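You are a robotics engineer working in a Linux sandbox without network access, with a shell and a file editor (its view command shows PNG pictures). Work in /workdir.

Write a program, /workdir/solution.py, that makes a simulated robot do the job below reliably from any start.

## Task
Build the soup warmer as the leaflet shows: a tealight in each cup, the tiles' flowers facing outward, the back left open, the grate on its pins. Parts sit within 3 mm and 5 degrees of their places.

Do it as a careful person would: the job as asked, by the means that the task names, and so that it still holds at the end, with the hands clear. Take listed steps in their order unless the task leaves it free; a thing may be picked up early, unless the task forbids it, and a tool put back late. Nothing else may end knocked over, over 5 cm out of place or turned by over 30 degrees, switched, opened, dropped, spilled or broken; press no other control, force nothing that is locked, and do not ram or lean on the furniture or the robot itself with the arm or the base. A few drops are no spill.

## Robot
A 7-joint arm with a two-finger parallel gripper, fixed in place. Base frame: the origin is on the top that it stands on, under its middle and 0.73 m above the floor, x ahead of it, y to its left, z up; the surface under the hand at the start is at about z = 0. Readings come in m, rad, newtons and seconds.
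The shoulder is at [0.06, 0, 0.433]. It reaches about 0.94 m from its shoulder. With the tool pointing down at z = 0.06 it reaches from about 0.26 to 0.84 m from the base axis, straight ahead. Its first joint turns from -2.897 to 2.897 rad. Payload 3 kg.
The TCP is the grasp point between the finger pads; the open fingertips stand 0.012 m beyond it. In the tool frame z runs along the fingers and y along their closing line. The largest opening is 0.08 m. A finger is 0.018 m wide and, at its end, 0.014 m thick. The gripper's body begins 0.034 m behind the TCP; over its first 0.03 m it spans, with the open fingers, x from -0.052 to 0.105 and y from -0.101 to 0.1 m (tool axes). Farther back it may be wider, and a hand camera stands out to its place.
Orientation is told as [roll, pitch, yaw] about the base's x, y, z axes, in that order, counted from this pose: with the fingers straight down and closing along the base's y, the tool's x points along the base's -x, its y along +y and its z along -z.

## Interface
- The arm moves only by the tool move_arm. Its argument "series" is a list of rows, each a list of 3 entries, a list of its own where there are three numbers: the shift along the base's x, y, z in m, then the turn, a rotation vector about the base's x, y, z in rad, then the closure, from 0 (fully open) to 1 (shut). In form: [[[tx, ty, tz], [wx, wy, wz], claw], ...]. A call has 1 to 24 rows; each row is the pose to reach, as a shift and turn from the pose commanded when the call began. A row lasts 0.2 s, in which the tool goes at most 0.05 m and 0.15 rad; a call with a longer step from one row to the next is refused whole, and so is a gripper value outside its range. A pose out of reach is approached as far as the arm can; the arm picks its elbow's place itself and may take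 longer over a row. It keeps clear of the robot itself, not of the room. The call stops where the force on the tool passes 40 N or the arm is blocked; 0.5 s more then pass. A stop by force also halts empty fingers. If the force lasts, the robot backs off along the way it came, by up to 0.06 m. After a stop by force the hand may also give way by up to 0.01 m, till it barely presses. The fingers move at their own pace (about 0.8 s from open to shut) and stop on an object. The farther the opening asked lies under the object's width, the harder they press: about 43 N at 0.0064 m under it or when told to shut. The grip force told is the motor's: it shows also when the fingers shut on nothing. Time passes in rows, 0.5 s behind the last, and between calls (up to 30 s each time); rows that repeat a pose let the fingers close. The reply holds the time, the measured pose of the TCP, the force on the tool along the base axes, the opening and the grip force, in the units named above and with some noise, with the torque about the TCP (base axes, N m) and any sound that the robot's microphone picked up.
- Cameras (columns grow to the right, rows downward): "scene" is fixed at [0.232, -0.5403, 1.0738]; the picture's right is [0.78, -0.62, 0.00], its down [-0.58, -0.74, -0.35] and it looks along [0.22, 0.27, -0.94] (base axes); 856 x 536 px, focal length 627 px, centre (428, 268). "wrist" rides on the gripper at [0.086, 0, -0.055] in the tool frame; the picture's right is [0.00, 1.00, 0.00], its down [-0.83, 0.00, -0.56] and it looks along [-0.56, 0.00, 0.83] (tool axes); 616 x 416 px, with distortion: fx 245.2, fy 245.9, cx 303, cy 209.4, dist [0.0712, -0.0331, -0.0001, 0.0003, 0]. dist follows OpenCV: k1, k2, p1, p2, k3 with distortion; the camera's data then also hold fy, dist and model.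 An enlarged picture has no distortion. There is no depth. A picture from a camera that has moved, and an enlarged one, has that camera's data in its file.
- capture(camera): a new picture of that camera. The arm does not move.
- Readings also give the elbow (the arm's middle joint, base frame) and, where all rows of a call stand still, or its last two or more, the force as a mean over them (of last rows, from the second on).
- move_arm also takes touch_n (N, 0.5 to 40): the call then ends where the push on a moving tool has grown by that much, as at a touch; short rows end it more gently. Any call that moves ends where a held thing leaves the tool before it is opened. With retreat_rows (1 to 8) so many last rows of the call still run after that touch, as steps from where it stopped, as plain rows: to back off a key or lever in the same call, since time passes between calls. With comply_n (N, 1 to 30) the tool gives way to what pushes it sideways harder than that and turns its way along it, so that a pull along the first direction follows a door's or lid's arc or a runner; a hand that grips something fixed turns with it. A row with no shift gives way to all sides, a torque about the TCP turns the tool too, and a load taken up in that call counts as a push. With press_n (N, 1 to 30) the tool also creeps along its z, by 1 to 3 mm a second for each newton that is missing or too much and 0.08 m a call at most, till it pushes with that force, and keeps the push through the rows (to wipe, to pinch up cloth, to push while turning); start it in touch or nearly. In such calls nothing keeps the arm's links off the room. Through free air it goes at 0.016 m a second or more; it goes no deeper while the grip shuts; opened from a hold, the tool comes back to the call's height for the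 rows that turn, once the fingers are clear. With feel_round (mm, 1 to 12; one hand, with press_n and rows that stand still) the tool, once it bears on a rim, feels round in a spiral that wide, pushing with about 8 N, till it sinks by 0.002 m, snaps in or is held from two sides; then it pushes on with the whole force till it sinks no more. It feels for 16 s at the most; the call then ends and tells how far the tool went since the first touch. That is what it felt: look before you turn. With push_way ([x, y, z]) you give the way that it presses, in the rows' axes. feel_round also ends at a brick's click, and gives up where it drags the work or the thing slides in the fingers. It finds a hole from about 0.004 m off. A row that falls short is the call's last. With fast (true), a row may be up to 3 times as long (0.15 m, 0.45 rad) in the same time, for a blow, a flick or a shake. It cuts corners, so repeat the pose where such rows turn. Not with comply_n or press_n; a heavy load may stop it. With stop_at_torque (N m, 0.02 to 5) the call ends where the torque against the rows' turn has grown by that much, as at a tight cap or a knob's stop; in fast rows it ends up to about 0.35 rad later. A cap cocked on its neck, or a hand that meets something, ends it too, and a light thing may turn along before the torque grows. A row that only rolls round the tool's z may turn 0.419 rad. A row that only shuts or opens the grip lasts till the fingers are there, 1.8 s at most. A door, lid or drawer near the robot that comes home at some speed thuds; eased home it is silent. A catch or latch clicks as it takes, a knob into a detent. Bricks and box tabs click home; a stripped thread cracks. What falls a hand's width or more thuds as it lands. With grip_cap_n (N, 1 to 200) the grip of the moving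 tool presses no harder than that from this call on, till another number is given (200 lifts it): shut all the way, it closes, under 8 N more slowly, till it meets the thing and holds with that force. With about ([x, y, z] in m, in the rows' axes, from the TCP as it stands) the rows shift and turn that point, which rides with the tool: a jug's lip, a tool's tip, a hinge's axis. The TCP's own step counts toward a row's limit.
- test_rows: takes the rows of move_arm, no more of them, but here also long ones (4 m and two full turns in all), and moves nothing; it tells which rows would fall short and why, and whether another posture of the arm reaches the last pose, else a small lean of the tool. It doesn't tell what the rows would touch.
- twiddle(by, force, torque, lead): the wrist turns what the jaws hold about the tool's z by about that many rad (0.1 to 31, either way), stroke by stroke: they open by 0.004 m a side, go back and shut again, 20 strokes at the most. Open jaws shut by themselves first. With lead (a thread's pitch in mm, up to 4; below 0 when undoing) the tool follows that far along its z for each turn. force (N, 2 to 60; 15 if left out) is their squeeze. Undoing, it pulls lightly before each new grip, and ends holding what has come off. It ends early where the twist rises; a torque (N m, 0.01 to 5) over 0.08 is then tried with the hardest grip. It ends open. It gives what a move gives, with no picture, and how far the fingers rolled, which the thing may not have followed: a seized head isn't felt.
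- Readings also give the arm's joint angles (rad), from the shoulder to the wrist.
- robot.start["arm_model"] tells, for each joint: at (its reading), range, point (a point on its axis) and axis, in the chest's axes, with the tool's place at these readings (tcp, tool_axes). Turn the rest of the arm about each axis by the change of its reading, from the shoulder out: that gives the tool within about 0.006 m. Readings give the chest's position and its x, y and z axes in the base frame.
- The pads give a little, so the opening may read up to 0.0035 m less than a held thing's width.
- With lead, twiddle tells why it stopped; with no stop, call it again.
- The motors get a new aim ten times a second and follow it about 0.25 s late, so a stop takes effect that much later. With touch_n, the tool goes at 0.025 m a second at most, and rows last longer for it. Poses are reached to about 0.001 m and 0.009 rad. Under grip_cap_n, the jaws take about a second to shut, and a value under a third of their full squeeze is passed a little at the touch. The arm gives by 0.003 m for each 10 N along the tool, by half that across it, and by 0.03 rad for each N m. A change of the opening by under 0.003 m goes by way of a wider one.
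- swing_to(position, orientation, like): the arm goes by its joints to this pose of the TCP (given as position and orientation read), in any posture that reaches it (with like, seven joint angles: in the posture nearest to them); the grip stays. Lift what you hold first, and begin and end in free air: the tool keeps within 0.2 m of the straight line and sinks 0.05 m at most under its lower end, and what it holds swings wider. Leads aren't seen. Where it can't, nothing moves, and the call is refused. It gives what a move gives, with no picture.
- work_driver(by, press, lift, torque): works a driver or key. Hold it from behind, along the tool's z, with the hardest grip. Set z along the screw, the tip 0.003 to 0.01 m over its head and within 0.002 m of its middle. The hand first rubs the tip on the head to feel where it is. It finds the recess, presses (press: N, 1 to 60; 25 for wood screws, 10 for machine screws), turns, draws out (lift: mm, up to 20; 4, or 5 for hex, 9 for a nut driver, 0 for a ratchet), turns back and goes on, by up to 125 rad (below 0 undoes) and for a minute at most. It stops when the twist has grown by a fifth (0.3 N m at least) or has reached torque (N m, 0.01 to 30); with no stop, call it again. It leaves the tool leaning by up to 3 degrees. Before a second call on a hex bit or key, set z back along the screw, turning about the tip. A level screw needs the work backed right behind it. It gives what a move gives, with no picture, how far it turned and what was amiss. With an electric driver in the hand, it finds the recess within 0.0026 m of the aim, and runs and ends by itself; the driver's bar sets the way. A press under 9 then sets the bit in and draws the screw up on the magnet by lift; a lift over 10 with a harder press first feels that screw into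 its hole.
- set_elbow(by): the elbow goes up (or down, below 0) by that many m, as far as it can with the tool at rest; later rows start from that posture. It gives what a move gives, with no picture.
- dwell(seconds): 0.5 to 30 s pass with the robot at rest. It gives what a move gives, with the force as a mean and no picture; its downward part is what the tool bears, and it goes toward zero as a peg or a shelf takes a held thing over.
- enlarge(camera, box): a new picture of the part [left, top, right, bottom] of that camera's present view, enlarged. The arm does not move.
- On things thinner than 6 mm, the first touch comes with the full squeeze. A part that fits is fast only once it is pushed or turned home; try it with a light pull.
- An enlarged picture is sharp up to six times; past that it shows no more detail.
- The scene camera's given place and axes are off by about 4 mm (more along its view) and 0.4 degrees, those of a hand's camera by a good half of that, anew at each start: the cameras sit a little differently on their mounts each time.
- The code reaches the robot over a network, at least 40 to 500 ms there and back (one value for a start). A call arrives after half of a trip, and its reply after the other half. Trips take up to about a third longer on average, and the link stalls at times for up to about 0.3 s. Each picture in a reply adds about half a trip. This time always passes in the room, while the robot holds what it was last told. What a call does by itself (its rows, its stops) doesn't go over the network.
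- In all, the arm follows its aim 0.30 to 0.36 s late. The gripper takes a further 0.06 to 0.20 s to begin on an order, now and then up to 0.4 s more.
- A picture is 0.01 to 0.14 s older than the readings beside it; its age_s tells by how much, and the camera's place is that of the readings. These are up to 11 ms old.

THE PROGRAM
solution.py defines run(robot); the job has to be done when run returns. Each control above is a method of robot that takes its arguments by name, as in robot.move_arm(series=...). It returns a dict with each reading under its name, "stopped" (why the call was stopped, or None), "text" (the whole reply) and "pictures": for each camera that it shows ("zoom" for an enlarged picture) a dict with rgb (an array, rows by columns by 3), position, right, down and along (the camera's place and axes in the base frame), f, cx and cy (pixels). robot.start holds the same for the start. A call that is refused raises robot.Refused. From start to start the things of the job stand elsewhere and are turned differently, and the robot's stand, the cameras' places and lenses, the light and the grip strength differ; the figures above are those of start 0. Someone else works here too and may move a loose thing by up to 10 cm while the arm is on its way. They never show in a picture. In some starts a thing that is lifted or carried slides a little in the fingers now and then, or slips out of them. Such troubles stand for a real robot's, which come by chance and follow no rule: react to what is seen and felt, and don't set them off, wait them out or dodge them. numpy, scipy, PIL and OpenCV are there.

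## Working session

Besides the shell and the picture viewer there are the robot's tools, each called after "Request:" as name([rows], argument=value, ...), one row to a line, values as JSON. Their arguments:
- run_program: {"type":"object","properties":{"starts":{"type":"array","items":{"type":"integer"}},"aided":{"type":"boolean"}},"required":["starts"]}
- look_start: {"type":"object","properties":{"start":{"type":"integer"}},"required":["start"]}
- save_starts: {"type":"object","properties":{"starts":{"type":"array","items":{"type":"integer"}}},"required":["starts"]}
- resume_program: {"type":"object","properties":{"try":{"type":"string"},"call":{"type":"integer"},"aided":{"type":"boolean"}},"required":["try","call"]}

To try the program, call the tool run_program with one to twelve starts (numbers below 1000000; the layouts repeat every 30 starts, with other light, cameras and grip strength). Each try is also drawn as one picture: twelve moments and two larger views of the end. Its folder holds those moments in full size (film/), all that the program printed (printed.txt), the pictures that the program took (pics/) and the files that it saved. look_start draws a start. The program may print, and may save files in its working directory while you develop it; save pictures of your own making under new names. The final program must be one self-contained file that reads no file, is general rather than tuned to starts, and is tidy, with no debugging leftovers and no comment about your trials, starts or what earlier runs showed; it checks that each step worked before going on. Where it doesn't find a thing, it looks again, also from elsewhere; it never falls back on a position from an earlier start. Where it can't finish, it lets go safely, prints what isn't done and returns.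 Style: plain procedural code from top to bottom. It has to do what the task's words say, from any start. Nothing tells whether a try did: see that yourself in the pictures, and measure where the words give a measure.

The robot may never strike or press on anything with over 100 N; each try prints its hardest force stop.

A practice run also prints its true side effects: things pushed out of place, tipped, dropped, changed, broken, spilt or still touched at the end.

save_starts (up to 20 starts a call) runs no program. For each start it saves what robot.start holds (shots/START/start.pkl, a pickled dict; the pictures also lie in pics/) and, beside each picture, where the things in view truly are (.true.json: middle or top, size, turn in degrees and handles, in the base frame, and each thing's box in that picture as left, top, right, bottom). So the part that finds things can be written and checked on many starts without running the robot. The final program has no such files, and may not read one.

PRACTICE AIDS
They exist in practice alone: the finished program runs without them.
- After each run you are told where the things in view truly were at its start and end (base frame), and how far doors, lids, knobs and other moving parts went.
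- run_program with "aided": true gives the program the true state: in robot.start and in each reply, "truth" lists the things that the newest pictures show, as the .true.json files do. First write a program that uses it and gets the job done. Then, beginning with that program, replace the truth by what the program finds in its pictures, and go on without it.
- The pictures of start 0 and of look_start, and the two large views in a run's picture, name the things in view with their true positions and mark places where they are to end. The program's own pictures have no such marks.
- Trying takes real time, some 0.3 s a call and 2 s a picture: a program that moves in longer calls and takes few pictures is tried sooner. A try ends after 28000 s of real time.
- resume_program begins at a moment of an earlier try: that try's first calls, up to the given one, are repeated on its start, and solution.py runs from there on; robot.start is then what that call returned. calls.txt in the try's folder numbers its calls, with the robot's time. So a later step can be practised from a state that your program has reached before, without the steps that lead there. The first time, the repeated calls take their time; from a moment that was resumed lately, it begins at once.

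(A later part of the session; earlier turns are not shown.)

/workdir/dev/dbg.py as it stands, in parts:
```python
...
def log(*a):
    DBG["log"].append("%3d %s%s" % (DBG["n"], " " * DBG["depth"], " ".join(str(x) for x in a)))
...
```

Request:
run_program(starts=[40,43,47,54,46,38,49,31], aided=true)

```text
start 40: the program ran to its end; ended at 1749 s after 775 calls; force stops 0; side effects: none; picture: runs/012_start40/film.png
truly, at the start (base frame, m): warmer base middle [0.339, -0.172, 0.011], turned -47.0 degrees; candle cup middle [0.604, -0.298, 0.017], turned -179.0 degrees; tealight middle [0.547, -0.219, 0.016], turned 130.0 degrees; candle cup middle [0.515, -0.417, 0.009], turned -76.0 degrees; tealight middle [0.7, -0.279, 0.016], turned -10.0 degrees; grooved post middle [0.601, -0.429, 0.037], turned -101.0 degrees; grooved post middle [0.781, -0.111, 0.037], turned 163.0 degrees; grooved post middle [0.31, 0.021, 0.045], turned 146.0 degrees; grooved post middle [0.266, -0.091, 0.01], turned 144.0 degrees; flowered tile middle [0.723, -0.232, 0.033], turned -46.0 degrees; flowered tile middle [0.756, -0.199, 0.033], turned -46.0 degrees; flowered tile middle [0.789, -0.167, 0.033], turned -46.0 degrees; pot grate middle [0.335, 0.176, 0.021], turned -43.0 degrees; leaflet middle [0.531, 0.277, 0.133], turned -45.0 degrees; parts board middle [0.297, 0.15, 0.011], turned -43.0 degrees
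truly, at the end (base frame, m): warmer base middle [0.339, -0.172, 0.011], turned -47.0 degrees; candle cup middle [0.32, -0.151, 0.026], turned 164.0 degrees; tealight middle [0.357, -0.192, 0.035], turned 114.0 degrees; candle cup middle [0.358, -0.192, 0.026], turned -63.0 degrees; tealight middle [0.32, -0.151, 0.035], turned 64.0 degrees; grooved post middle [0.336, -0.263, 0.048], turned -137.0 degrees; grooved post middle [0.342, -0.08, 0.048], turned -137.0 degrees; grooved post middle [0.247, -0.169, 0.048], turned 134.0 degrees; grooved post middle [0.431, -0.174, 0.048], turned 42.0 degrees; flowered tile middle [0.383, -0.219, 0.047], turned 43.0 degrees; flowered tile middle [0.292, -0.216, 0.047], turned -47.0 degrees; flowered tile middle [0.533, -0.042, 0.025], turned 175.0 degrees; pot grate middle [0.335, 0.176, 0.021], turned -43.0 degrees; leaflet middle [0.531, 0.277, 0.133], turned -45.0 degrees; parts board middle [0.697, -0.258, 0.011], turned -45.0 degrees; parts board middle [0.297, 0.15, 0.011], turned -43.0 degrees
Not done: 1 of 3 tiles are not in place.
Not done: 1 of 1 grates are not in place.

start 43: the program ran to its end; ended at 498 s after 233 calls; force stops 0; side effects: none; picture: runs/012_start43/film.png
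truly, at the start (base frame, m): warmer base middle [0.491, 0.148, 0.011], turned -91.0 degrees; candle cup middle [0.708, 0.181, 0.017], turned -164.0 degrees; tealight middle [0.67, 0.295, 0.016], turned 0.0 degrees; candle cup middle [0.747, 0.105, 0.009], turned -124.0 degrees; tealight middle [0.811, 0.296, 0.016], turned 23.0 degrees; grooved post middle [0.774, 0.182, 0.045], turned -71.0 degrees; grooved post middle [0.624, 0.22, 0.045], turned 4.0 degrees; grooved post middle [0.19, 0.258, 0.045], turned -10.0 degrees; flowered tile middle [0.755, 0.351, 0.033], turned 0.0 degrees; flowered tile middle [0.755, 0.397, 0.033], turned 0.0 degrees; flowered tile middle [0.755, 0.443, 0.033], turned 0.0 degrees; pot grate middle [0.177, 0.36, 0.021], turned 0.0 degrees; parts board middle [0.168, 0.315, 0.011], turned 0.0 degrees
truly, at the end (base frame, m): warmer base middle [0.491, 0.148, 0.011], turned -91.0 degrees; candle cup middle [0.49, 0.119, 0.026], turned 166.0 degrees; tealight middle [0.492, 0.175, 0.035], turned 1.0 degrees; candle cup middle [0.492, 0.176, 0.026], turned -109.0 degrees; tealight middle [0.49, 0.119, 0.035], turned 52.0 degrees; grooved post middle [0.554, 0.082, 0.048], turned -89.0 degrees; grooved post middle [0.557, 0.212, 0.048], turned -1.0 degrees; grooved post middle [0.424, 0.084, 0.048], turned -91.0 degrees; grooved post middle [0.427, 0.214, 0.048], turned 90.0 degrees; flowered tile middle [0.489, 0.083, 0.047], turned -2.0 degrees; flowered tile middle [0.493, 0.213, 0.047], turned 179.0 degrees; pot grate middle [0.49, 0.148, 0.081], turned -91.0 degrees; parts board middle [0.755, 0.315, 0.011], turned 0.0 degrees; parts board middle [0.168, 0.315, 0.011], turned 0.0 degrees

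start 47: the program ran to its end; ended at 478 s after 225 calls; force stops 0; side effects: none; picture: runs/012_start47/film.png
truly, at the start (base frame, m): warmer base middle [0.38, 0.3, 0.011], turned 0.0 degrees; candle cup middle [0.539, 0.088, 0.009], turned -120.0 degrees; tealight middle [0.444, 0.161, 0.008], turned 83.0 degrees; candle cup middle [0.646, 0.16, 0.014], turned 119.0 degrees; tealight middle [0.682, 0.283, 0.016], turned -23.0 degrees; grooved post middle [0.816, 0.152, 0.037], turned -178.0 degrees; grooved post middle [0.688, 0.481, 0.037], turned 133.0 degrees; grooved post middle [0.171, 0.12, 0.01], turned 167.0 degrees; grooved post middle [0.268, 0.146, 0.037], turned 69.0 degrees; flowered tile middle [0.655, 0.351, 0.033], turned 0.0 degrees; flowered tile middle [0.655, 0.397, 0.033], turned 0.0 degrees; flowered tile middle [0.655, 0.443, 0.033], turned 0.0 degrees; pot grate middle [0.085, 0.355, 0.021], turned -2.0 degrees; parts board middle [0.655, 0.315, 0.011], turned 0.0 degrees
truly, at the end (base frame, m): warmer base middle [0.38, 0.3, 0.011], turned 0.0 degrees; candle cup middle [0.408, 0.3, 0.026], turned -86.0 degrees; tealight middle [0.408, 0.301, 0.035], turned 99.0 degrees; candle cup middle [0.352, 0.3, 0.026], turned 178.0 degrees; tealight middle [0.352, 0.301, 0.035], turned 51.0 degrees; grooved post middle [0.445, 0.235, 0.048], turned -179.0 degrees; grooved post middle [0.315, 0.365, 0.048], turned -179.0 degrees; grooved post middle [0.229, 0.086, 0.01], turned 167.0 degrees; grooved post middle [0.445, 0.365, 0.048], turned 91.0 degrees; flowered tile middle [0.655, 0.351, 0.033], turned 0.0 degrees; flowered tile middle [0.655, 0.397, 0.033], turned 0.0 degrees; flowered tile middle [0.655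, 0.443, 0.033], turned 0.0 degrees; pot grate middle [0.085, 0.355, 0.021], turned -2.0 degrees; parts board middle [0.074, 0.31, 0.011], turned -2.0 degrees
Not done: 1 of 4 posts are not in place.
Not done: 3 of 3 tiles are not in place.
Not done: 1 of 1 grates are not in place.

start 54: the program ran to its end; ended at 386 s after 207 calls; force stops 1, the hardest at 40 N; side effects: warmer post on the floor; picture: runs/012_start54/film.png
truly, at the start (base frame, m): warmer base middle [0.38, 0.3, 0.011], turned 0.0 degrees; candle cup middle [0.432, 0.09, 0.009], turned -26.0 degrees; tealight middle [0.578, 0.294, 0.016], turned 1.0 degrees; candle cup middle [0.664, 0.161, 0.014], turned -41.0 degrees; tealight middle [0.684, 0.306, 0.016], turned 26.0 degrees; grooved post middle [0.587, 0.138, 0.037], turned 17.0 degrees; grooved post middle [0.837, 0.303, 0.037], turned 153.0 degrees; grooved post middle [0.008, 0.355, 0.045], turned 141.0 degrees; grooved post middle [0.186, 0.123, 0.01], turned 122.0 degrees; flowered tile middle [0.662, 0.352, 0.033], turned 1.0 degrees; flowered tile middle [0.661, 0.398, 0.033], turned 1.0 degrees; flowered tile middle [0.66, 0.444, 0.033], turned 1.0 degrees; pot grate middle [0.115, 0.36, 0.021], turned 0.0 degrees; parts board middle [0.663, 0.316, 0.011], turned 1.0 degrees; parts board middle [0.105, 0.315, 0.011], turned 0.0 degrees
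truly, at the end (base frame, m): warmer base middle [0.38, 0.3, 0.011], turned 0.0 degrees; candle cup middle [0.351, 0.3, 0.026], turned 4.0 degrees; tealight middle [0.352, 0.3, 0.035], turned 17.0 degrees; candle cup middle [0.407, 0.3, 0.026], turned -13.0 degrees; tealight middle [0.407, 0.301, 0.035], turned 71.0 degrees; grooved post middle [0.587, 0.138, 0.037], turned 17.0 degrees; grooved post middle [0.837, 0.303, 0.037], turned 153.0 degrees; grooved post middle [0.008, 0.355, 0.045], turned 141.0 degrees; grooved post middle [-0.191, 0.381, -0.72], turned 66.0 degrees; flowered tile middle [0.662, 0.352, 0.033], turned 1.0 degrees; flowered tile middle [0.661, 0.398, 0.033], turned 1.0 degrees; flowered tile middle [0.66, 0.444, 0.033], turned 1.0 degrees; pot grate middle [0.115, 0.36, 0.021], turned 0.0 degrees
Not done: 4 of 4 posts are not in place.
Not done: 3 of 3 tiles are not in place.
Not done: 1 of 1 grates are not in place.

start 46: the program ran to its end; ended at 613 s after 299 calls; force stops 0; side effects: none; picture: runs/012_start46/film.png
truly, at the start (base frame, m): warmer base middle [0.516, -0.162, 0.011], turned -45.0 degrees; candle cup middle [0.579, -0.382, 0.017], turned -49.0 degrees; tealight middle [0.647, -0.3, 0.016], turned -45.0 degrees; candle cup middle [0.503, -0.473, 0.009], turned -99.0 degrees; tealight middle [0.768, -0.459, 0.016], turned 31.0 degrees; grooved post middle [0.492, -0.31, 0.037], turned 39.0 degrees; grooved post middle [0.673, -0.516, 0.037], turned 125.0 degrees; grooved post middle [0.349, -0.195, 0.037], turned 16.0 degrees; grooved post middle [0.443, -0.289, 0.037], turned -73.0 degrees; flowered tile middle [0.747, -0.321, 0.033], turned -45.0 degrees; flowered tile middle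 [0.779, -0.288, 0.033], turned -45.0 degrees; flowered tile middle [0.812, -0.256, 0.033], turned -45.0 degrees; pot grate middle [0.374, 0.063, 0.021], turned -46.0 degrees
truly, at the end (base frame, m): warmer base middle [0.516, -0.162, 0.011], turned -45.0 degrees; candle cup middle [0.536, -0.183, 0.026], turned -34.0 degrees; tealight middle [0.536, -0.183, 0.035], turned -45.0 degrees; candle cup middle [0.497, -0.143, 0.026], turned -68.0 degrees; tealight middle [0.498, -0.142, 0.035], turned -43.0 degrees; grooved post middle [0.516, -0.255, 0.048], turned 44.0 degrees; grooved post middle [0.424, -0.162, 0.048], turned -135.0 degrees; grooved post middle [0.608, -0.163, 0.048], turned 46.0 degrees; grooved post middle [0.516, -0.071, 0.048], turned -45.0 degrees; flowered tile middle [0.47, -0.209, 0.047], turned -45.0 degrees; flowered tile middle [0.771, -0.297, 0.021], turned -45.0 degrees; flowered tile middle [0.563, -0.208, 0.047], turned 45.0 degrees; pot grate middle [0.374, 0.063, 0.021], turned -46.0 degrees
Not done: 1 of 3 tiles are not in place.
Not done: 1 of 1 grates are not in place.

start 38: the program ran to its end; ended at 526 s after 242 calls; force stops 0; side effects: none; picture: runs/012_start38/film.png
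truly, at the start (base frame, m): warmer base middle [0.364, -0.175, 0.011], turned 49.0 degrees; candle cup middle [0.536, -0.239, 0.017], turned 70.0 degrees; tealight middle [0.612, -0.194, 0.016], turned -45.0 degrees; candle cup middle [0.494, -0.396, 0.009], turned 75.0 degrees; tealight middle [0.69, -0.293, 0.016], turned -72.0 degrees; grooved post middle [0.622, -0.296, 0.045], turned -153.0 degrees; grooved post middle [0.842, -0.159, 0.037], turned 118.0 degrees; grooved post middle [0.192, 0.1, 0.047], turned -44.0 degrees; grooved post middle [0.3, -0.038, 0.045], turned -108.0 degrees; flowered tile middle [0.711, -0.215, 0.033], turned -45.0 degrees; flowered tile middle [0.744, -0.182, 0.033], turned -45.0 degrees; flowered tile middle [0.776, -0.15, 0.033], turned -45.0 degrees; pot grate middle [0.333, 0.172, 0.021], turned -44.0 degrees; leaflet middle [0.532, 0.277, 0.133], turned -45.0 degrees; parts board middle [0.294, 0.147, 0.011], turned -44.0 degrees; parts board middle [0.686, -0.24, 0.011], turned -45.0 degrees
truly, at the end (base frame, m): warmer base middle [0.364, -0.175, 0.011], turned 49.0 degrees; candle cup middle [0.346, -0.197, 0.026], turned 74.0 degrees; tealight middle [0.384, -0.154, 0.035], turned -43.0 degrees; candle cup middle [0.383, -0.154, 0.026], turned 94.0 degrees; tealight middle [0.346, -0.198, 0.035], turned -83.0 degrees; grooved post middle [0.456, -0.169, 0.048], turned -131.0 degrees; grooved post middle [0.37, -0.267, 0.048], turned 139.0 degrees; grooved post middle [0.273, -0.182, 0.048], turned -131.0 degrees; grooved post middle [0.359, -0.084, 0.048], turned -131.0 degrees; flowered tile middle [0.414, -0.219, 0.047], turned 49.0 degrees; flowered tile middle [0.321, -0.225, 0.047], turned -41.0 degrees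; flowered tile middle [0.408, -0.127, 0.047], turned 139.0 degrees; pot grate middle [0.365, -0.175, 0.081], turned -131.0 degrees; parts board middle [0.294, 0.147, 0.011], turned -44.0 degrees; parts board middle [0.686, -0.241, 0.011], turned -45.0 degrees

start 49: the program ran to its end; ended at 1647 s after 568 calls; force stops 6, the hardest at 40 N; side effects: none; picture: runs/012_start49/film.png
truly, at the start (base frame, m): warmer base middle [0.38, 0.3, 0.011], turned 0.0 degrees; candle cup middle [0.569, 0.13, 0.009], turned 149.0 degrees; tealight middle [0.57, 0.295, 0.016], turned 0.0 degrees; candle cup middle [0.714, 0.121, 0.009], turned 78.0 degrees; tealight middle [0.679, 0.291, 0.016], turned -178.0 degrees; grooved post middle [0.841, 0.225, 0.037], turned -60.0 degrees; grooved post middle [0.826, 0.317, 0.037], turned 162.0 degrees; grooved post middle [0.287, 0.155, 0.01], turned -104.0 degrees; grooved post middle [0.337, 0.127, 0.037], turned -100.0 degrees; flowered tile middle [0.655, 0.351, 0.033], turned 0.0 degrees; flowered tile middle [0.655, 0.397, 0.033], turned 0.0 degrees; flowered tile middle [0.655, 0.443, 0.033], turned 0.0 degrees; pot grate middle [0.115, 0.36, 0.021], turned 0.0 degrees; leaflet middle [0.18, 0.572, 0.133], turned 0.0 degrees; parts board middle [0.105, 0.315, 0.011], turned 0.0 degrees
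truly, at the end (base frame, m): warmer base middle [0.381, 0.299, 0.011], turned -1.0 degrees; candle cup middle [0.353, 0.299, 0.026], turned 179.0 degrees; tealight middle [0.354, 0.299, 0.035], turned 15.0 degrees; candle cup middle [0.409, 0.298, 0.026], turned 107.0 degrees; tealight middle [0.408, 0.299, 0.035], turned -149.0 degrees; grooved post middle [0.317, 0.365, 0.048], turned -1.0 degrees; grooved post middle [0.315, 0.235, 0.048], turned 89.0 degrees; grooved post middle [0.445, 0.233, 0.048], turned 90.0 degrees; grooved post middle [0.41, 0.409, 0.01], turned -80.0 degrees; flowered tile middle [0.446, 0.298, 0.047], turned 89.0 degrees; flowered tile middle [0.316, 0.301, 0.047], turned -91.0 degrees; flowered tile middle [0.379, 0.234, 0.047], turned -1.0 degrees; pot grate middle [0.568, 0.033, 0.005], turned 9.0 degrees; parts board middle [0.655, 0.317, 0.011], turned 0.0 degrees
Not done: 1 of 1 grates are not in place.

start 31: the program ran to its end; ended at 764 s after 341 calls; force stops 0; side effects: none; picture: runs/012_start31/film.png
truly, at the start (base frame, m): warmer base middle [0.552, -0.127, 0.011], turned -45.0 degrees; candle cup middle [0.478, -0.406, 0.009], turned -40.0 degrees; tealight middle [0.674, -0.256, 0.016], turned -46.0 degrees; candle cup middle [0.614, -0.496, 0.009], turned 23.0 degrees; tealight middle [0.755, -0.323, 0.016], turned -10.0 degrees; grooved post middle [0.52, -0.289, 0.01], turned 82.0 degrees; grooved post middle [0.603, -0.354, 0.045], turned 81.0 degrees; grooved post middle [0.384, -0.04, 0.045], turned 41.0 degrees; grooved post middle [0.441, -0.179, 0.037], turned 143.0 degrees; flowered tile middle [0.773, -0.279, 0.033], turned -46.0 degrees; flowered tile middle [0.806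, -0.247, 0.033], turned -46.0 degrees; flowered tile middle [0.84, -0.215, 0.033], turned -46.0 degrees; pot grate middle [0.407, 0.103, 0.021], turned -45.0 degrees; leaflet middle [0.615, 0.193, 0.133], turned -45.0 degrees; parts board middle [0.368, 0.078, 0.011], turned -45.0 degrees
truly, at the end (base frame, m): warmer base middle [0.55, -0.127, 0.011], turned -46.0 degrees; candle cup middle [0.53, -0.108, 0.026], turned -11.0 degrees; tealight middle [0.53, -0.108, 0.035], turned -31.0 degrees; candle cup middle [0.57, -0.147, 0.026], turned 54.0 degrees; tealight middle [0.57, -0.148, 0.035], turned 49.0 degrees; grooved post middle [0.552, -0.035, 0.048], turned 44.0 degrees; grooved post middle [0.642, -0.129, 0.048], turned 134.0 degrees; grooved post middle [0.458, -0.126, 0.048], turned 43.0 degrees; grooved post middle [0.549, -0.22, 0.048], turned 133.0 degrees; flowered tile middle [0.505, -0.081, 0.047], turned -136.0 degrees; flowered tile middle [0.504, -0.173, 0.047], turned -46.0 degrees; flowered tile middle [0.596, -0.174, 0.047], turned 44.0 degrees; pot grate middle [0.55, -0.128, 0.081], turned -46.0 degrees; parts board middle [0.745, -0.305, 0.011], turned -46.0 degrees; leaflet middle [0.615, 0.193, 0.133], turned -45.0 degrees; parts board middle [0.368, 0.078, 0.011], turned -45.0 degrees
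```

```bash
cd /workdir && cat > dev/brief.sh <<'E'
#!/bin/bash
# brief log: dev/brief.sh RUN [from] [to] [width]
grep -v -E '^ *[0-9]+ +(TEST|fit#[0-9]+ [a-z]+ (0\.[7-9][0-9]|1\.00) |lower f6 left -?[01]\.|lower f12 left [0-3]\.|SEAT [a-z]+ [0-3]|PICK_UP True|SIGHT|HOLD#[0-9]+ [a-z]+ True (0\.[89]|1\.00)|parts 13)' runs/$1*/log.txt | awk -v a=${2:-0} -v b=${3:-9999} '$1>=a && $1<=b' | sed -E 's/ t[0-9]+ \[.*\]$//; s/ T \[[^]]*\]//; s/ +/ /g' | cut -c1-${4:-200}
E
dev/brief.sh 012_start54 90; echo; dev/brief.sh 012_start47 140
```

```text
 95 MOVE {'touch_n': 12} z47.2 F [0.3, -0.7, 1.1] gap 0.0363 stopped in row 9: touch
 97 CHOOSE post cost 5.0 part (185.8 123.1 9.4 y-148.5 t90.0) hand (187.1 123.1 34.3 y-0.0 t42.0) -> (254.7 105.0 34.3 y-0.0 t42.0) SLIDE
104 MOVE {'touch_n': 3} z34.8 F [0.3, -0.1, 1.4] gap 0.0001 stopped in row 8: touch
104 lower f3 left 13.7 off [-0.03 -0.52] 0.4
105 MOVE {'press_n': 5, 'push_way': [0, 0, -1]} z34.9 F [-2.0, 1.5, 4.8] gap 0.0001 mean force: [-1.7, 0.56, 4.73]
107 CHOOSE post cost 1.9 part (249.7 105.6 8.0 y-149.0 t90.1) hand (246.8 104.0 32.8 y-150.0 t24.0) -> (314.4 122.1 32.8 y-150.0 t24.0) SLIDE
114 MOVE {'touch_n': 3} z34.9 F [-0.4, -0.1, -0.1] gap 0.0001 stopped in row 7: touch
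114 lower f3 left 12.7 off [0.11 0.45] 0.3
115 MOVE {'press_n': 5, 'push_way': [0, 0, -1]} z34.9 F [-0.3, -0.6, 0.7] gap 0.0001 stops so far: 1, the hardest at 40 N / stopped in row 3: the force on the tool passed its limit at 40 N (the readin
117 CHOOSE post cost 9.2 part (250.2 105.8 9.4 y-148.7 t90.2) hand (252.4 102.0 16.9 y-58.7 t38.9) -> (-235.6 400.1 17.5 y1.9 t39.0) SPOT
121 fit#61 post 0.60 [-0.03 0.36 -0.14 | 0.5 0.0 0.1] E(-0.5 0.6 -0.5 y-0 t90)
121 fit#62 post 0.57 [0.01 -0.44 0.68 | -0.7 0.0 0.1] E(-0.6 0.7 -0.0 y-0 t90)
121 fit#63 post 0.56 [0.03 0.40 -3.70 | -0.8 -0.0 -0.1] E(-3.2 -0.9 -0.0 y-0 t90)
121 fit#64 post 0.56 [-0.03 -0.41 -3.70 | 0.8 0.0 -0.1] E(-3.2 -0.8 -0.0 y-0 t90)
125 SET_DOWN
135 lower f4 left 1.3 off [ 0.1 -0.5] 0.0
136 MOVE {} z73.7 F [-0.1, -0.9, 0.0] gap 0.08 mean force: [0.2, -0.3, 0.37] / heard: thud, thud / stops so far: 1, the hardest at 40 N
136 CHOOSE post cost 6.9 part (-239.4 399.5 10.0 y-88.1 t90.0) hand (-238.9 384.0 19.4 y91.9 t20.0) -> (453.7 235.2 63.0 y0.1 t70.0) 
138 REFUSED swing_to {'position': [-0.2634556449058041, 0.4156048688474785, 0.186398466375427], 'orientation': [-0.0008054071044059086, -0.3496957429430525, 1.6047649386827723], 'like': [2.79676089824
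138 TRAVEL failed (-238.9 384.0 100.1 y91.9 t20.0) (-236.6 398.9 187.1 y1.9 t43.8)
138 PICK_UP False gap 31.1
138 CHOOSE post cost 8.8 part (-239.4 399.5 10.0 y-88.1 t90.0) hand (-238.9 385.7 19.9 y91.9 t10.0) -> (454.1 235.2 61.3 y0.1 t80.0) 
139 REFUSED swing_to {'position': [-0.2389499874567541, 0.38571720285109445, 0.10542602943021132], 'orientation': [-0.0007684196698684032, -0.17516287147823473, 1.6046229078902203], 'like': [2.4794197
139 TRAVEL failed (-238.9 385.7 100.1 y91.9 t10.0) (-236.6 398.9 187.1 y1.9 t43.8)
139 PICK_UP False gap 31.1
139 CHOOSE post cost 11.3 part (-239.4 399.5 10.0 y-88.1 t90.0) hand (-238.9 385.7 19.9 y91.9 t10.0) -> (454.1 235.2 61.3 y0.1 t80.0) 
140 REFUSED swing_to {'position': [-0.2389499874567541, 0.38571720285109445, 0.10542602943021132], 'orientation': [-0.0007684196698684032, -0.17516287147823473, 1.6046229078902203], 'like': [2.4794197
140 TRAVEL failed (-238.9 385.7 100.1 y91.9 t10.0) (-236.6 398.9 187.1 y1.9 t43.8)
140 PICK_UP False gap 31.1
140 CHOOSE post cost 13.1 part (-239.4 399.5 10.0 y-88.1 t90.0) hand (-238.9 385.7 19.9 y91.9 t10.0) -> (454.1 235.2 61.3 y0.1 t80.0) 
141 REFUSED swing_to {'position': [-0.2389499874567541, 0.38571720285109445, 0.10542602943021132], 'orientation': [-0.0007684196698684032, -0.17516287147823473, 1.6046229078902203], 'like': [2.4794197
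141 TRAVEL failed (-238.9 385.7 100.1 y91.9 t10.0) (-236.6 398.9 187.1 y1.9 t43.8)
141 PICK_UP False gap 31.1
141 CHOOSE post cost 16.8 part (-239.4 399.5 10.0 y-88.1 t90.0) hand (-238.6 375.7 19.9 y91.9 t10.0) -> (454.1 235.2 71.3 y0.1 t80.0) 
142 REFUSED swing_to {'position': [-0.238613119804936, 0.37572288043806557, 0.10542602943021132], 'orientation': [-0.0007684196698684032, -0.17516287147823473, 1.6046229078902203], 'like': [2.50375952
142 TRAVEL failed (-238.6 375.7 100.1 y91.9 t10.0) (-236.6 398.9 187.1 y1.9 t43.8)
142 PICK_UP False gap 31.1
142 CHOOSE post cost 18.7 part (-239.4 399.5 10.0 y-88.1 t90.0) hand (-238.9 384.0 19.4 y91.9 t20.0) -> (453.7 235.2 63.0 y0.1 t70.0) 
144 REFUSED swing_to {'position': [-0.23889293678753534, 0.38403473470305755, 0.1235900175507281], 'orientation': [-0.0008054071044059086, -0.3496957429430525, 1.6047649386827723], 'like': [2.81950996
144 TRAVEL failed (-238.9 384.0 100.1 y91.9 t20.0) (-235.9 399.3 204.9 y1.9 t43.8)
144 PICK_UP False gap 31.1
144 CHOOSE post cost 19.8 part (-239.4 399.5 10.0 y-88.1 t90.0) hand (-238.9 383.1 19.0 y91.9 t26.0) -> (453.3 235.2 64.0 y0.1 t64.0) 
146 REFUSED swing_to {'position': [-0.2388601786428337, 0.3830720396478274, 0.26677388202681795], 'orientation': [-0.0008421218733047908, -0.4544154626144503, 1.6048586351704681], 'like': [2.353380184
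146 TRAVEL failed (-238.9 383.1 100.1 y91.9 t26.0) (-235.3 401.1 365.6 y1.9 t43.8)
146 PICK_UP False gap 31.1
146 CHOOSE post cost 22.3 part (-239.4 399.5 10.0 y-88.1 t90.0) hand (-238.6 374.0 19.4 y91.9 t20.0) -> (453.5 365.2 73.0 y0.1 t70.0) 
147 REFUSED swing_to {'position': [-0.2385560691357172, 0.3740404122900286, 0.106398466375427], 'orientation': [-0.0008054071044059086, -0.3496957429430525, 1.6047649386827723], 'like': [2.81742788754
147 TRAVEL failed (-238.6 374.0 100.1 y91.9 t20.0) (-235.3 401.1 365.6 y1.9 t43.8)
147 PICK_UP False gap 31.1
147 CHOOSE post cost 22.8 part (-239.4 399.5 10.0 y-88.1 t90.0) hand (-238.9 385.7 19.9 y91.9 t10.0) -> (454.1 235.2 61.3 y0.1 t80.0) 
149 REFUSED swing_to {'position': [-0.2389499874567541, 0.38571720285109445, 0.11651406946094442], 'orientation': [-0.0007684196698684032, -0.17516287147823473, 1.6046229078902203], 'like': [2.4836981
149 TRAVEL failed (-238.9 385.7 100.1 y91.9 t10.0) (-235.0 400.1 375.6 y2.0 t43.8)
149 PICK_UP False gap 31.1
149 CHOOSE post cost 28.5 part (-239.4 399.5 10.0 y-88.1 t90.0) hand (-239.3 396.0 19.4 y91.9 t20.0) -> (453.7 235.2 51.0 y0.1 t70.0) 
151 REFUSED swing_to {'position': [-0.23929717796971708, 0.39602792159869216, 0.14014276657619146], 'orientation': [-0.0008054071044059086, -0.3496957429430525, 1.6047649386827723], 'like': [2.8129762
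151 TRAVEL failed (-239.3 396.0 100.1 y91.9 t20.0) (-235.2 399.0 409.5 y2.0 t43.8)
151 PICK_UP False gap 31.1
151 CHOOSE post cost 29.3 part (-239.4 399.5 10.0 y-88.1 t90.0) hand (-238.6 374.0 19.4 y91.9 t20.0) -> (453.5 365.2 73.0 y0.1 t70.0) 
152 REFUSED swing_to {'position': [-0.2385560691357172, 0.3740404122900286, 0.106398466375427], 'orientation': [-0.0008054071044059086, -0.3496957429430525, 1.6047649386827723], 'like': [2.81742788754
152 TRAVEL failed (-238.6 374.0 100.1 y91.9 t20.0) (-235.2 399.0 409.5 y2.0 t43.8)
152 PICK_UP False gap 31.1
152 CHOOSE post cost 30.0 part (-239.4 399.5 10.0 y-88.1 t90.0) hand (-238.6 375.7 19.9 y91.9 t10.0) -> (454.1 235.2 71.3 y0.1 t80.0) 
153 REFUSED swing_to {'position': [-0.238613119804936, 0.37572288043806557, 0.10542602943021132], 'orientation': [-0.0007684196698684032, -0.17516287147823473, 1.6046229078902203], 'like': [2.50375952
153 TRAVEL failed (-238.6 375.7 100.1 y91.9 t10.0) (-235.2 399.0 409.5 y2.0 t43.8)
153 PICK_UP False gap 31.1
153 CHOOSE post cost 33.0 part (-239.4 399.5 10.0 y-88.1 t90.0) hand (-238.9 384.0 19.4 y91.9 t20.0) -> (453.7 235.2 63.0 y0.1 t70.0) 
155 REFUSED swing_to {'position': [-0.23889293678753534, 0.38403473470305755, 0.11692652302932706], 'orientation': [-0.0008054071044059086, -0.3496957429430525, 1.6047649386827723], 'like': [2.8065588
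155 TRAVEL failed (-238.9 384.0 100.1 y91.9 t20.0) (-234.7 399.9 419.7 y1.9 t43.9)
155 PICK_UP False gap 31.1
155 CHOOSE post cost 33.9 part (-239.4 399.5 10.0 y-88.1 t90.0) hand (-238.6 374.0 19.4 y91.9 t20.0) -> (453.5 365.2 73.0 y0.1 t70.0) 
156 REFUSED swing_to {'position': [-0.2385560691357172, 0.3740404122900286, 0.106398466375427], 'orientation': [-0.0008054071044059086, -0.3496957429430525, 1.6047649386827723], 'like': [2.81742788754
156 TRAVEL failed (-238.6 374.0 100.1 y91.9 t20.0) (-234.7 399.9 419.7 y1.9 t43.9)
156 PICK_UP False gap 31.1
156 CHOOSE post cost 36.5 part (-239.4 399.5 10.0 y-88.1 t90.0) hand (-238.9 383.1 19.0 y91.9 t26.0) -> (453.3 235.2 64.0 y0.1 t64.0) 
158 REFUSED swing_to {'position': [-0.2388601786428337, 0.3830720396478274, 0.26616871172920464], 'orientation': [-0.0008421218733047908, -0.4544154626144503, 1.6048586351704681], 'like': [2.356243172
158 TRAVEL failed (-238.9 383.1 100.1 y91.9 t26.0) (-235.5 399.7 512.1 y1.9 t43.8)
158 PICK_UP False gap 31.1
158 CHOOSE post cost 38.3 part (-239.4 399.5 10.0 y-88.1 t90.0) hand (-238.9 384.0 19.4 y91.9 t20.0) -> (453.7 235.2 63.0 y0.1 t70.0) 
160 REFUSED swing_to {'position': [-0.23889293678753534, 0.38403473470305755, 0.11381057154989728], 'orientation': [-0.0008054071044059086, -0.3496957429430525, 1.6047649386827723], 'like': [2.8007761
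160 TRAVEL failed (-238.9 384.0 100.1 y91.9 t20.0) (-235.6 399.2 519.7 y1.9 t43.9)
160 PICK_UP False gap 31.1
160 CHOOSE post cost 44.6 part (-239.4 399.5 10.0 y-88.1 t90.0) hand (-238.9 383.1 19.0 y91.9 t26.0) -> (453.3 235.2 64.0 y0.1 t64.0) 
162 REFUSED swing_to {'position': [-0.2388601786428337, 0.3830720396478274, 0.26677388202681795], 'orientation': [-0.0008421218733047908, -0.4544154626144503, 1.6048586351704681], 'like': [2.353380184
162 TRAVEL failed (-238.9 383.1 100.1 y91.9 t26.0) (-236.1 399.3 601.0 y1.9 t43.8)
162 PICK_UP False gap 31.1
162 CHOOSE post cost 42.2 part (-239.4 399.5 10.0 y-88.1 t90.0) hand (-239.3 396.0 19.4 y91.9 t20.0) -> (453.7 235.2 51.0 y0.1 t70.0) 
164 REFUSED swing_to {'position': [-0.23929717796971708, 0.39602792159869216, 0.12030223191550356], 'orientation': [-0.0008054071044059086, -0.3496957429430525, 1.6047649386827723], 'like': [2.7755963
164 TRAVEL failed (-239.3 396.0 100.1 y91.9 t20.0) (-235.9 399.8 615.0 y2.0 t43.9)
164 PICK_UP False gap 31.1
164 CHOOSE post cost 47.4 part (-239.4 399.5 10.0 y-88.1 t90.0) hand (-238.9 385.7 19.9 y91.9 t10.0) -> (454.1 235.2 61.3 y0.1 t80.0) 
165 REFUSED swing_to {'position': [-0.2389499874567541, 0.38571720285109445, 0.11114085297835444], 'orientation': [-0.0007684196698684032, -0.17516287147823473, 1.6046229078902203], 'like': [2.4817476
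165 TRAVEL failed (-238.9 385.7 100.1 y91.9 t10.0) (-235.9 399.8 615.0 y2.0 t43.9)
165 PICK_UP False gap 31.1
165 CHOOSE post cost 46.4 part (-239.4 399.5 10.0 y-88.1 t90.0) hand (-238.9 383.1 19.0 y91.9 t26.0) -> (453.3 235.2 64.0 y0.1 t64.0) 
167 REFUSED swing_to {'position': [-0.2388601786428337, 0.3830720396478274, 0.26677388202681795], 'orientation': [-0.0008421218733047908, -0.4544154626144503, 1.6048586351704681], 'like': [2.353380184
167 TRAVEL failed (-238.9 383.1 100.1 y91.9 t26.0) (-235.7 400.0 678.1 y1.9 t43.8)
167 PICK_UP False gap 31.1
167 CHOOSE post cost 51.3 part (-239.4 399.5 10.0 y-88.1 t90.0) hand (-238.6 374.0 19.4 y91.9 t20.0) -> (453.5 365.2 73.0 y0.1 t70.0) 
169 REFUSED swing_to {'position': [-0.2385560691357172, 0.3740404122900286, 0.11187210935789273], 'orientation': [-0.0008054071044059086, -0.3496957429430525, 1.6047649386827723], 'like': [2.827708596
169 TRAVEL failed (-238.6 374.0 100.1 y91.9 t20.0) (-235.6 400.3 683.6 y1.9 t43.9)
169 PICK_UP False gap 31.1
169 CHOOSE post cost 52.4 part (-239.4 399.5 10.0 y-88.1 t90.0) hand (-238.9 383.1 19.0 y91.9 t26.0) -> (453.3 235.2 64.0 y0.1 t64.0) 
170 MOVE {} z711.8 F [0.4, -0.1, 0.5] gap 0.0311 out of reach, approached as far as the arm can: row 3 (row 3: the arm would meet the robot's body; short by 0.025 m and 0.0 rad) / stops so far: 1, the
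171 REFUSED swing_to {'position': [-0.2388601786428337, 0.3830720396478274, 0.26677388202681795], 'orientation': [-0.0008421218733047908, -0.4544154626144503, 1.6048586351704681], 'like': [2.353380184
171 TRAVEL failed (-238.9 383.1 100.1 y91.9 t26.0) (-236.4 399.8 711.8 y1.9 t43.8)
171 PICK_UP False gap 31.1
171 CHOOSE post cost 55.5 part (-239.4 399.5 10.0 y-88.1 t90.0) hand (-238.9 384.0 19.4 y91.9 t20.0) -> (453.7 235.2 63.0 y0.1 t70.0) 
172 MOVE {} z711.8 F [-0.1, -0.5, 0.2] gap 0.0311 out of reach, approached as far as the arm can: row 2 (row 2: the arm would meet the robot's body; short by 0.012 m and 0.0 rad) / stops so far: 1, th
173 REFUSED swing_to {'position': [-0.2634556449058041, 0.4156048688474785, 0.19654638934757307], 'orientation': [-0.0008054071044059086, -0.3496957429430525, 1.6047649386827723], 'like': [2.780666002
173 TRAVEL failed (-238.9 384.0 100.1 y91.9 t20.0) (-236.3 399.8 711.8 y1.9 t43.9)
173 PICK_UP False gap 31.1
173 CHOOSE post cost 54.8 part (-239.4 399.5 10.0 y-88.1 t90.0) hand (-239.7 409.1 19.0 y91.9 t26.0) -> (453.3 235.2 38.0 y0.1 t64.0) 
174 MOVE {} z711.8 F [0.0, 0.3, 0.3] gap 0.0311 out of reach, approached as far as the arm can: row 2 (row 2: the arm would meet the robot's body; short by 0.012 m and 0.0 rad) / stops so far: 1, the 
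175 REFUSED swing_to {'position': [-0.23973603453756084, 0.40905727792170254, 0.26240985945695605], 'orientation': [-0.0008421218733047908, -0.4544154626144503, 1.6048586351704681], 'like': [2.4306063
175 TRAVEL failed (-239.7 409.1 100.1 y91.9 t26.0) (-236.3 399.8 711.8 y1.9 t43.9)
175 PICK_UP False gap 31.1
175 CHOOSE post cost 60.1 part (-239.4 399.5 10.0 y-88.1 t90.0) hand (-239.3 395.1 19.0 y91.9 t26.0) -> (453.1 365.2 52.0 y0.1 t64.0) 
176 MOVE {} z711.8 F [0.0, -0.4, 0.2] gap 0.0311 out of reach, approached as far as the arm can: row 1 (row 1: the arm would meet the robot's body; short by 0.003 m and 0.0 rad) / stops so far: 1, the
177 REFUSED swing_to {'position': [-0.23926441982501545, 0.3950652265434621, 0.26677388202681795], 'orientation': [-0.0008421218733047908, -0.4544154626144503, 1.6048586351704681], 'like': [2.37528411
177 TRAVEL failed (-239.3 395.1 100.1 y91.9 t26.0) (-236.3 399.8 711.8 y1.9 t43.9)
177 PICK_UP False gap 31.1
177 CHOOSE post cost 61.8 part (-239.4 399.5 10.0 y-88.1 t90.0) hand (-238.9 384.0 19.4 y91.9 t20.0) -> (453.7 235.2 63.0 y0.1 t70.0) 
178 MOVE {} z711.8 F [0.7, 0.3, 0.3] gap 0.0311 out of reach, approached as far as the arm can: row 2 (row 2: the arm would meet the robot's body; short by 0.011 m and 0.0 rad) / stops so far: 1, the 
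179 REFUSED swing_to {'position': [-0.2634556449058041, 0.4156048688474785, 0.19653508831435795], 'orientation': [-0.0008054071044059086, -0.3496957429430525, 1.6047649386827723], 'like': [2.780692792
179 TRAVEL failed (-238.9 384.0 100.1 y91.9 t20.0) (-236.3 399.8 711.8 y1.9 t43.9)
179 PICK_UP False gap 31.1
179 CHOOSE post cost 64.4 part (-239.4 399.5 10.0 y-88.1 t90.0) hand (-238.7 377.5 20.0 y91.9 t0.1) -> (454.3 235.2 69.6 y0.1 t90.0) 
180 REFUSED swing_to {'position': [-0.23867172792325028, 0.3774582767833698, 0.12412316059392796], 'orientation': [-0.0007566615895275852, -0.0006299967612461987, 1.60448947320112], 'like': [2.2417837
180 TRAVEL failed (-238.7 377.5 100.1 y91.9 t0.1) (-236.3 399.8 711.8 y1.9 t43.9)
180 PICK_UP False gap 31.1
180 CHOOSE post cost 64.1 part (-239.4 399.5 10.0 y-88.1 t90.0) hand (-238.6 374.0 19.4 y91.9 t20.0) -> (453.5 365.2 73.0 y0.1 t70.0) 
181 MOVE {} z711.8 F [0.2, 0.6, 0.4] gap 0.0311 out of reach, approached as far as the arm can: row 1 (row 1: the arm would meet the robot's body; short by 0.003 m and 0.0 rad) / stops so far: 1, the 
182 REFUSED swing_to {'position': [-0.26350428492810374, 0.4053067924574946, 0.16891938805738577], 'orientation': [-0.0008054071044059086, -0.3496957429430525, 1.6047649386827723], 'like': [2.83858813
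182 TRAVEL failed (-238.6 374.0 100.1 y91.9 t20.0) (-236.3 399.8 711.8 y1.9 t43.9)
182 PICK_UP False gap 31.1
182 CHOOSE post cost 65.0 part (-239.4 399.5 10.0 y-88.1 t90.0) hand (-238.6 374.0 19.4 y91.9 t20.0) -> (453.5 365.2 73.0 y0.1 t70.0) 
183 MOVE {} z711.8 F [-0.4, 0.0, 0.2] gap 0.0311 out of reach, approached as far as the arm can: row 1 (row 1: the arm would meet the robot's body; short by 0.003 m and 0.0 rad) / stops so far: 1, the
184 REFUSED swing_to {'position': [-0.26350428492810374, 0.4053067924574946, 0.16891938805738577], 'orientation': [-0.0008054071044059086, -0.3496957429430525, 1.6047649386827723], 'like': [2.83858813
184 TRAVEL failed (-238.6 374.0 100.1 y91.9 t20.0) (-236.3 399.8 711.8 y1.9 t43.9)
184 PICK_UP False gap 31.1
184 CHOOSE post cost 76.3 part (-239.4 399.5 10.0 y-88.1 t90.0) hand (-238.7 377.5 20.0 y91.9 t0.1) -> (454.3 235.2 69.6 y0.1 t90.0) 
185 REFUSED swing_to {'position': [-0.23867172792325028, 0.3774582767833698, 0.12412316059392796], 'orientation': [-0.0007566615895275852, -0.0006299967612461987, 1.60448947320112], 'like': [2.2417837
185 TRAVEL failed (-238.7 377.5 100.1 y91.9 t0.1) (-236.3 399.8 711.8 y1.9 t43.9)
185 PICK_UP False gap 31.1
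185 CHOOSE post cost 76.2 part (-239.4 399.5 10.0 y-88.1 t90.0) hand (-238.9 384.0 19.4 y91.9 t20.0) -> (453.7 235.2 63.0 y0.1 t70.0) 
186 MOVE {} z711.8 F [-0.6, -0.5, 0.0] gap 0.0311 out of reach, approached as far as the arm can: row 1 (row 1: the arm would meet the robot's body; short by 0.003 m and 0.0 rad) / stops so far: 1, th
187 REFUSED swing_to {'position': [-0.2634556449058041, 0.4156048688474785, 0.19653508831435795], 'orientation': [-0.0008054071044059086, -0.3496957429430525, 1.6047649386827723], 'like': [2.780692792
187 TRAVEL failed (-238.9 384.0 100.1 y91.9 t20.0) (-236.3 399.8 711.8 y1.9 t43.9)
187 PICK_UP False gap 31.1
187 CHOOSE post cost 71.5 part (-239.4 399.5 10.0 y-88.1 t90.0) hand (-238.7 377.5 20.0 y91.9 t0.1) -> (454.3 235.2 69.6 y0.1 t90.0) 
188 REFUSED swing_to {'position': [-0.23867172792325028, 0.3774582767833698, 0.12412316059392796], 'orientation': [-0.0007566615895275852, -0.0006299967612461987, 1.60448947320112], 'like': [2.2417837
188 TRAVEL failed (-238.7 377.5 100.1 y91.9 t0.1) (-236.3 399.8 711.8 y1.9 t43.9)
188 PICK_UP False gap 31.1
188 CHOOSE post cost 80.5 part (-239.4 399.5 10.0 y-88.1 t90.0) hand (-238.9 385.7 19.9 y91.9 t10.0) -> (454.1 235.2 61.3 y0.1 t80.0) 
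189 MOVE {} z711.8 F [0.1, 0.2, -0.6] gap 0.0311 out of reach, approached as far as the arm can: row 2 (row 2: the arm would meet the robot's body; short by 0.012 m and 0.0 rad) / stops so far: 1, the
190 REFUSED swing_to {'position': [-0.2389499874567541, 0.38571720285109445, 0.14323698542573618], 'orientation': [-0.0007684196698684032, -0.17516287147823473, 1.6046229078902203], 'like': [2.4869687
190 TRAVEL failed (-238.9 385.7 100.1 y91.9 t10.0) (-236.3 399.8 711.8 y1.9 t43.9)
190 PICK_UP False gap 31.1
190 CHOOSE post cost 74.5 part (-239.4 399.5 10.0 y-88.1 t90.0) hand (-238.6 375.7 19.9 y91.9 t10.0) -> (454.1 235.2 71.3 y0.1 t80.0) 
191 MOVE {} z711.8 F [0.1, 0.6, 0.1] gap 0.0311 out of reach, approached as far as the arm can: row 1 (row 1: the arm would meet the robot's body; short by 0.003 m and 0.0 rad) / stops so far: 1, the 
192 REFUSED swing_to {'position': [-0.238613119804936, 0.37572288043806557, 0.122183829845154], 'orientation': [-0.0007684196698684032, -0.17516287147823473, 1.6046229078902203], 'like': [2.5114805872
192 TRAVEL failed (-238.6 375.7 100.1 y91.9 t10.0) (-236.3 399.8 711.8 y1.9 t43.9)
192 PICK_UP False gap 31.1
192 CHOOSE post cost 84.3 part (-239.4 399.5 10.0 y-88.1 t90.0) hand (-238.9 385.7 19.9 y91.9 t10.0) -> (454.1 235.2 61.3 y0.1 t80.0) 
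193 MOVE {} z711.8 F [0.3, 0.3, -0.1] gap 0.0311 out of reach, approached as far as the arm can: row 1 (row 1: the arm would meet the robot's body; short by 0.003 m and 0.0 rad) / stops so far: 1, the
194 REFUSED swing_to {'position': [-0.2389499874567541, 0.38571720285109445, 0.14323698542573618], 'orientation': [-0.0007684196698684032, -0.17516287147823473, 1.6046229078902203], 'like': [2.4869687
194 TRAVEL failed (-238.9 385.7 100.1 y91.9 t10.0) (-236.3 399.8 711.8 y1.9 t43.9)
194 PICK_UP False gap 31.1
194 CHOOSE post cost 84.6 part (-239.4 399.5 10.0 y-88.1 t90.0) hand (-238.6 374.0 19.4 y91.9 t20.0) -> (453.5 365.2 73.0 y0.1 t70.0) 
195 MOVE {} z711.8 F [0.8, -0.2, -0.1] gap 0.0311 out of reach, approached as far as the arm can: row 1 (row 1: the arm would meet the robot's body; short by 0.003 m and 0.0 rad) / stops so far: 1, th
196 REFUSED swing_to {'position': [-0.26350428492810374, 0.4053067924574946, 0.16891938805738577], 'orientation': [-0.0008054071044059086, -0.3496957429430525, 1.6047649386827723], 'like': [2.83858813
196 TRAVEL failed (-238.6 374.0 100.1 y91.9 t20.0) (-236.3 399.8 711.8 y1.9 t43.9)
196 PICK_UP False gap 31.1
196 CHOOSE post cost 81.3 part (-239.4 399.5 10.0 y-88.1 t90.0) hand (-239.3 396.0 19.4 y91.9 t20.0) -> (453.7 235.2 51.0 y0.1 t70.0) 
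197 MOVE {} z711.8 F [0.3, -0.8, -0.5] gap 0.0311 out of reach, approached as far as the arm can: row 2 (row 2: the arm would meet the robot's body; short by 0.012 m and 0.0 rad) / stops so far: 1, th
198 REFUSED swing_to {'position': [-0.25135322620852524, 0.41198573162587104, 0.20066731474647498], 'orientation': [-0.0008054071044059086, -0.3496957429430525, 1.6047649386827723], 'like': [2.7873275
198 TRAVEL failed (-239.3 396.0 100.1 y91.9 t20.0) (-236.3 399.8 711.8 y1.9 t43.9)
198 PICK_UP False gap 31.1
198 CHOOSE post cost 82.1 part (-239.4 399.5 10.0 y-88.1 t90.0) hand (-239.3 396.0 19.4 y91.9 t20.0) -> (453.7 235.2 51.0 y0.1 t70.0) 
199 MOVE {} z711.8 F [0.9, -0.3, 0.1] gap 0.0311 out of reach, approached as far as the arm can: row 1 (row 1: the arm would meet the robot's body; short by 0.003 m and 0.0 rad) / stops so far: 1, the
200 REFUSED swing_to {'position': [-0.25135322620852524, 0.41198573162587104, 0.20066731474647498], 'orientation': [-0.0008054071044059086, -0.3496957429430525, 1.6047649386827723], 'like': [2.7873275
200 TRAVEL failed (-239.3 396.0 100.1 y91.9 t20.0) (-236.3 399.8 711.8 y1.9 t43.9)
200 PICK_UP False gap 31.1
200 CHOOSE post cost 86.9 part (-239.4 399.5 10.0 y-88.1 t90.0) hand (-238.6 375.7 19.9 y91.9 t10.0) -> (454.1 235.2 71.3 y0.1 t80.0) 
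201 MOVE {} z711.8 F [-0.6, 0.1, 0.1] gap 0.0311 out of reach, approached as far as the arm can: row 2 (row 2: the arm would meet the robot's body; short by 0.006 m and 0.0 rad) / stops so far: 1, the
202 REFUSED swing_to {'position': [-0.238613119804936, 0.37572288043806557, 0.122183829845154], 'orientation': [-0.0007684196698684032, -0.17516287147823473, 1.6046229078902203], 'like': [2.5114805872
202 TRAVEL failed (-238.6 375.7 100.1 y91.9 t10.0) (-236.3 399.8 711.8 y1.9 t43.9)
202 PICK_UP False gap 31.1
202 CHOOSE post cost 89.1 part (-239.4 399.5 10.0 y-88.1 t90.0) hand (-238.9 385.7 19.9 y91.9 t10.0) -> (454.1 235.2 61.3 y0.1 t80.0) 
203 MOVE {} z711.8 F [0.6, -0.7, -0.3] gap 0.0311 out of reach, approached as far as the arm can: row 2 (row 2: the arm would meet the robot's body; short by 0.012 m and 0.0 rad) / stops so far: 1, th
204 REFUSED swing_to {'position': [-0.2389499874567541, 0.38571720285109445, 0.14323698542573618], 'orientation': [-0.0007684196698684032, -0.17516287147823473, 1.6046229078902203], 'like': [2.4869687
204 TRAVEL failed (-238.9 385.7 100.1 y91.9 t10.0) (-236.3 399.8 711.8 y1.9 t43.9)
204 PICK_UP False gap 31.1
204 CHOOSE post cost 87.7 part (-239.4 399.5 10.0 y-88.1 t90.0) hand (-238.9 383.1 19.0 y91.9 t26.0) -> (453.3 235.2 64.0 y0.1 t64.0) 
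205 MOVE {} z711.8 F [-0.3, -0.3, -0.1] gap 0.0311 out of reach, approached as far as the arm can: row 2 (row 2: the arm would meet the robot's body; short by 0.012 m and 0.0 rad) / stops so far: 1, t
206 REFUSED swing_to {'position': [-0.2388601786428337, 0.3830720396478274, 0.26677388202681795], 'orientation': [-0.0008421218733047908, -0.4544154626144503, 1.6048586351704681], 'like': [2.353380184
206 TRAVEL failed (-238.9 383.1 100.1 y91.9 t26.0) (-236.3 399.8 711.8 y1.9 t43.9)
206 PICK_UP False gap 31.1
207 MOVE {} z711.8 F [-0.5, 0.0, -1.1] gap 0.0311 out of reach, approached as far as the arm can: row 1 (row 1: the arm would meet the robot's body; short by 0.033 m and 0.0 rad) / stops so far: 1, th
207 END cpu 145 t 386

141 HOLD#77 post True 0.79 [-0.14 -0.41 1.34] [-0.05 0.46 0.14] E(-0.0 0.6 -0.6 y-0 t0)
146 CHOOSE post cost 1.2 part (266.8 149.4 34.5 y66.6 t0.2) hand (267.5 151.1 55.2 y66.6 t18.8) -> (444.8 368.7 68.1 y90.9 t19.0) 
157 HOLD#83 post True 0.71 [-1.02 -0.43 0.83] [-0.06 0.42 0.21] E(-0.2 0.9 -1.7 y0 t1)
159 HOLD#84 post True 0.78 [-0.44 -0.12 0.34] [ 0.07 -0.31 0.14] E(-0.4 -0.0 -0.4 y0 t0)
162 CHOOSE post cost 9.2 part (170.4 120.5 11.0 y-102.8 t90.0) hand (171.8 120.5 35.9 y-0.0 t42.0) -> (232.4 85.5 35.9 y-0.0 t42.0) SLIDE
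168 MOVE {'touch_n': 3} z35.1 F [-0.2, 0.2, 1.5] gap 0.0003 stopped in row 8: touch
168 lower f3 left 11.5 off [1.48 1.82] 0.5
169 MOVE {'press_n': 5, 'push_way': [0, 0, -1]} z35.0 F [-2.0, 1.4, 5.1] gap 0.0003 mean force: [-1.09, 1.32, 4.66]
171 CHOOSE post cost 33.8 part (229.9 86.8 10.7 y-102.5 t90.1) hand (233.6 85.9 18.2 y-12.5 t32.6) -> (560.5 43.1 17.5 y-49.7 t33.0) SPOT
174 fit#89 post 0.51 [0.03 -0.94 0.16 | -0.1 0.0 0.1] E(-0.0 0.8 0.7 y1 t90)
174 fit#90 post 0.51 [-0.02 -0.69 -0.07 | 2.4 0.0 0.1] E(0.1 0.8 0.0 y1 t90)
174 fit#91 post 0.46 [0.08 0.63 -4.40 | 2.5 -0.0 -0.1] E(-0.6 -2.4 -0.1 y0 t90)
174 fit#92 post 0.46 [-0.09 -0.83 -3.23 | -2.5 0.0 -0.1] E(-0.6 -2.4 -0.1 y0 t90)
174 LOSE post (229.9 86.8 10.7 y-102.5 t90.1)
174 PICK_UP False gap 80.0
174 LOOK_AROUND [229.92 86.77]
174 LOOK_FROM failed
174 LOOK_FROM failed
174 SURVEY
176 REFUSED swing_to {'position': [-0.008060628407926124, 0.29205428926345856, 0.42], 'orientation': [0.0, 0.30000000000000004, 3.0], 'like': [1.861708241939429, -0.7030753363724463, 0.085112322928803
176 TRAVEL failed (-8.1 292.1 420.0 y171.9 t17.2) (233.7 86.3 107.1 y-12.5 t32.6)
189 LOOK_AROUND [226. 74.]
189 LOOK_FROM failed
189 LOOK_FROM failed
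189 LOOK_AROUND [234. 102.]
189 LOOK_FROM failed
189 LOOK_FROM failed
189 CHOOSE post None
189 SURVEY
203 CHOOSE post cost 33.7 part (231.2 83.1 9.5 y-102.3 t90.0) hand (235.0 82.2 16.9 y-12.3 t33.0) -> (560.5 43.1 17.5 y-49.7 t33.0) SPOT
206 fit#102 post 0.52 [0.03 -3.07 -2.96 | 0.2 0.0 0.1] E(-0.1 0.6 -0.6 y1 t90)
206 fit#103 post 0.51 [-0.00 0.03 -0.19 | 2.5 0.0 0.1] E(-0.3 0.7 0.0 y0 t90)
206 fit#104 post 0.44 [0.08 1.07 -4.33 | 2.4 -0.0 -0.1] E(-0.9 -2.3 -0.1 y1 t90)
206 fit#105 post 0.45 [-0.08 -0.10 -2.95 | -2.4 0.0 -0.1] E(-1.0 -2.3 -0.1 y1 t90)
206 LOSE post (231.2 83.1 9.5 y-102.3 t90.0)
206 PICK_UP False gap 80.0
206 LOOK_AROUND [231.23 83.06]
206 LOOK_FROM failed
206 LOOK_FROM failed
206 CHOOSE post None
206 SURVEY
221 CHOOSE post cost 33.8 part (229.1 86.8 11.1 y-103.2 t90.0) hand (232.9 86.0 18.6 y-13.2 t33.1) -> (560.5 43.1 17.5 y-49.7 t33.0) SPOT
224 fit#109 post 0.52 [0.03 -0.60 0.08 | -0.7 0.0 0.0] E(-0.5 0.9 1.1 y1 t90)
224 fit#110 post 0.53 [-0.03 -0.17 -0.05 | 2.4 0.0 0.1] E(-0.2 0.8 0.0 y1 t90)
224 fit#111 post 0.50 [0.04 0.09 -4.23 | 2.2 -0.0 -0.0] E(-0.8 -2.2 -0.0 y1 t90)
224 fit#112 post 0.50 [-0.04 -0.30 -3.04 | -2.2 0.0 -0.0] E(-0.8 -2.2 -0.0 y1 t90)
224 LOSE post (229.1 86.8 11.1 y-103.2 t90.0)
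224 PICK_UP False gap 80.0
224 LOOK_AROUND [229.13 86.85]
224 LOOK_FROM failed
224 LOOK_FROM failed
224 CHOOSE post None
225 END cpu 145 t 478
```

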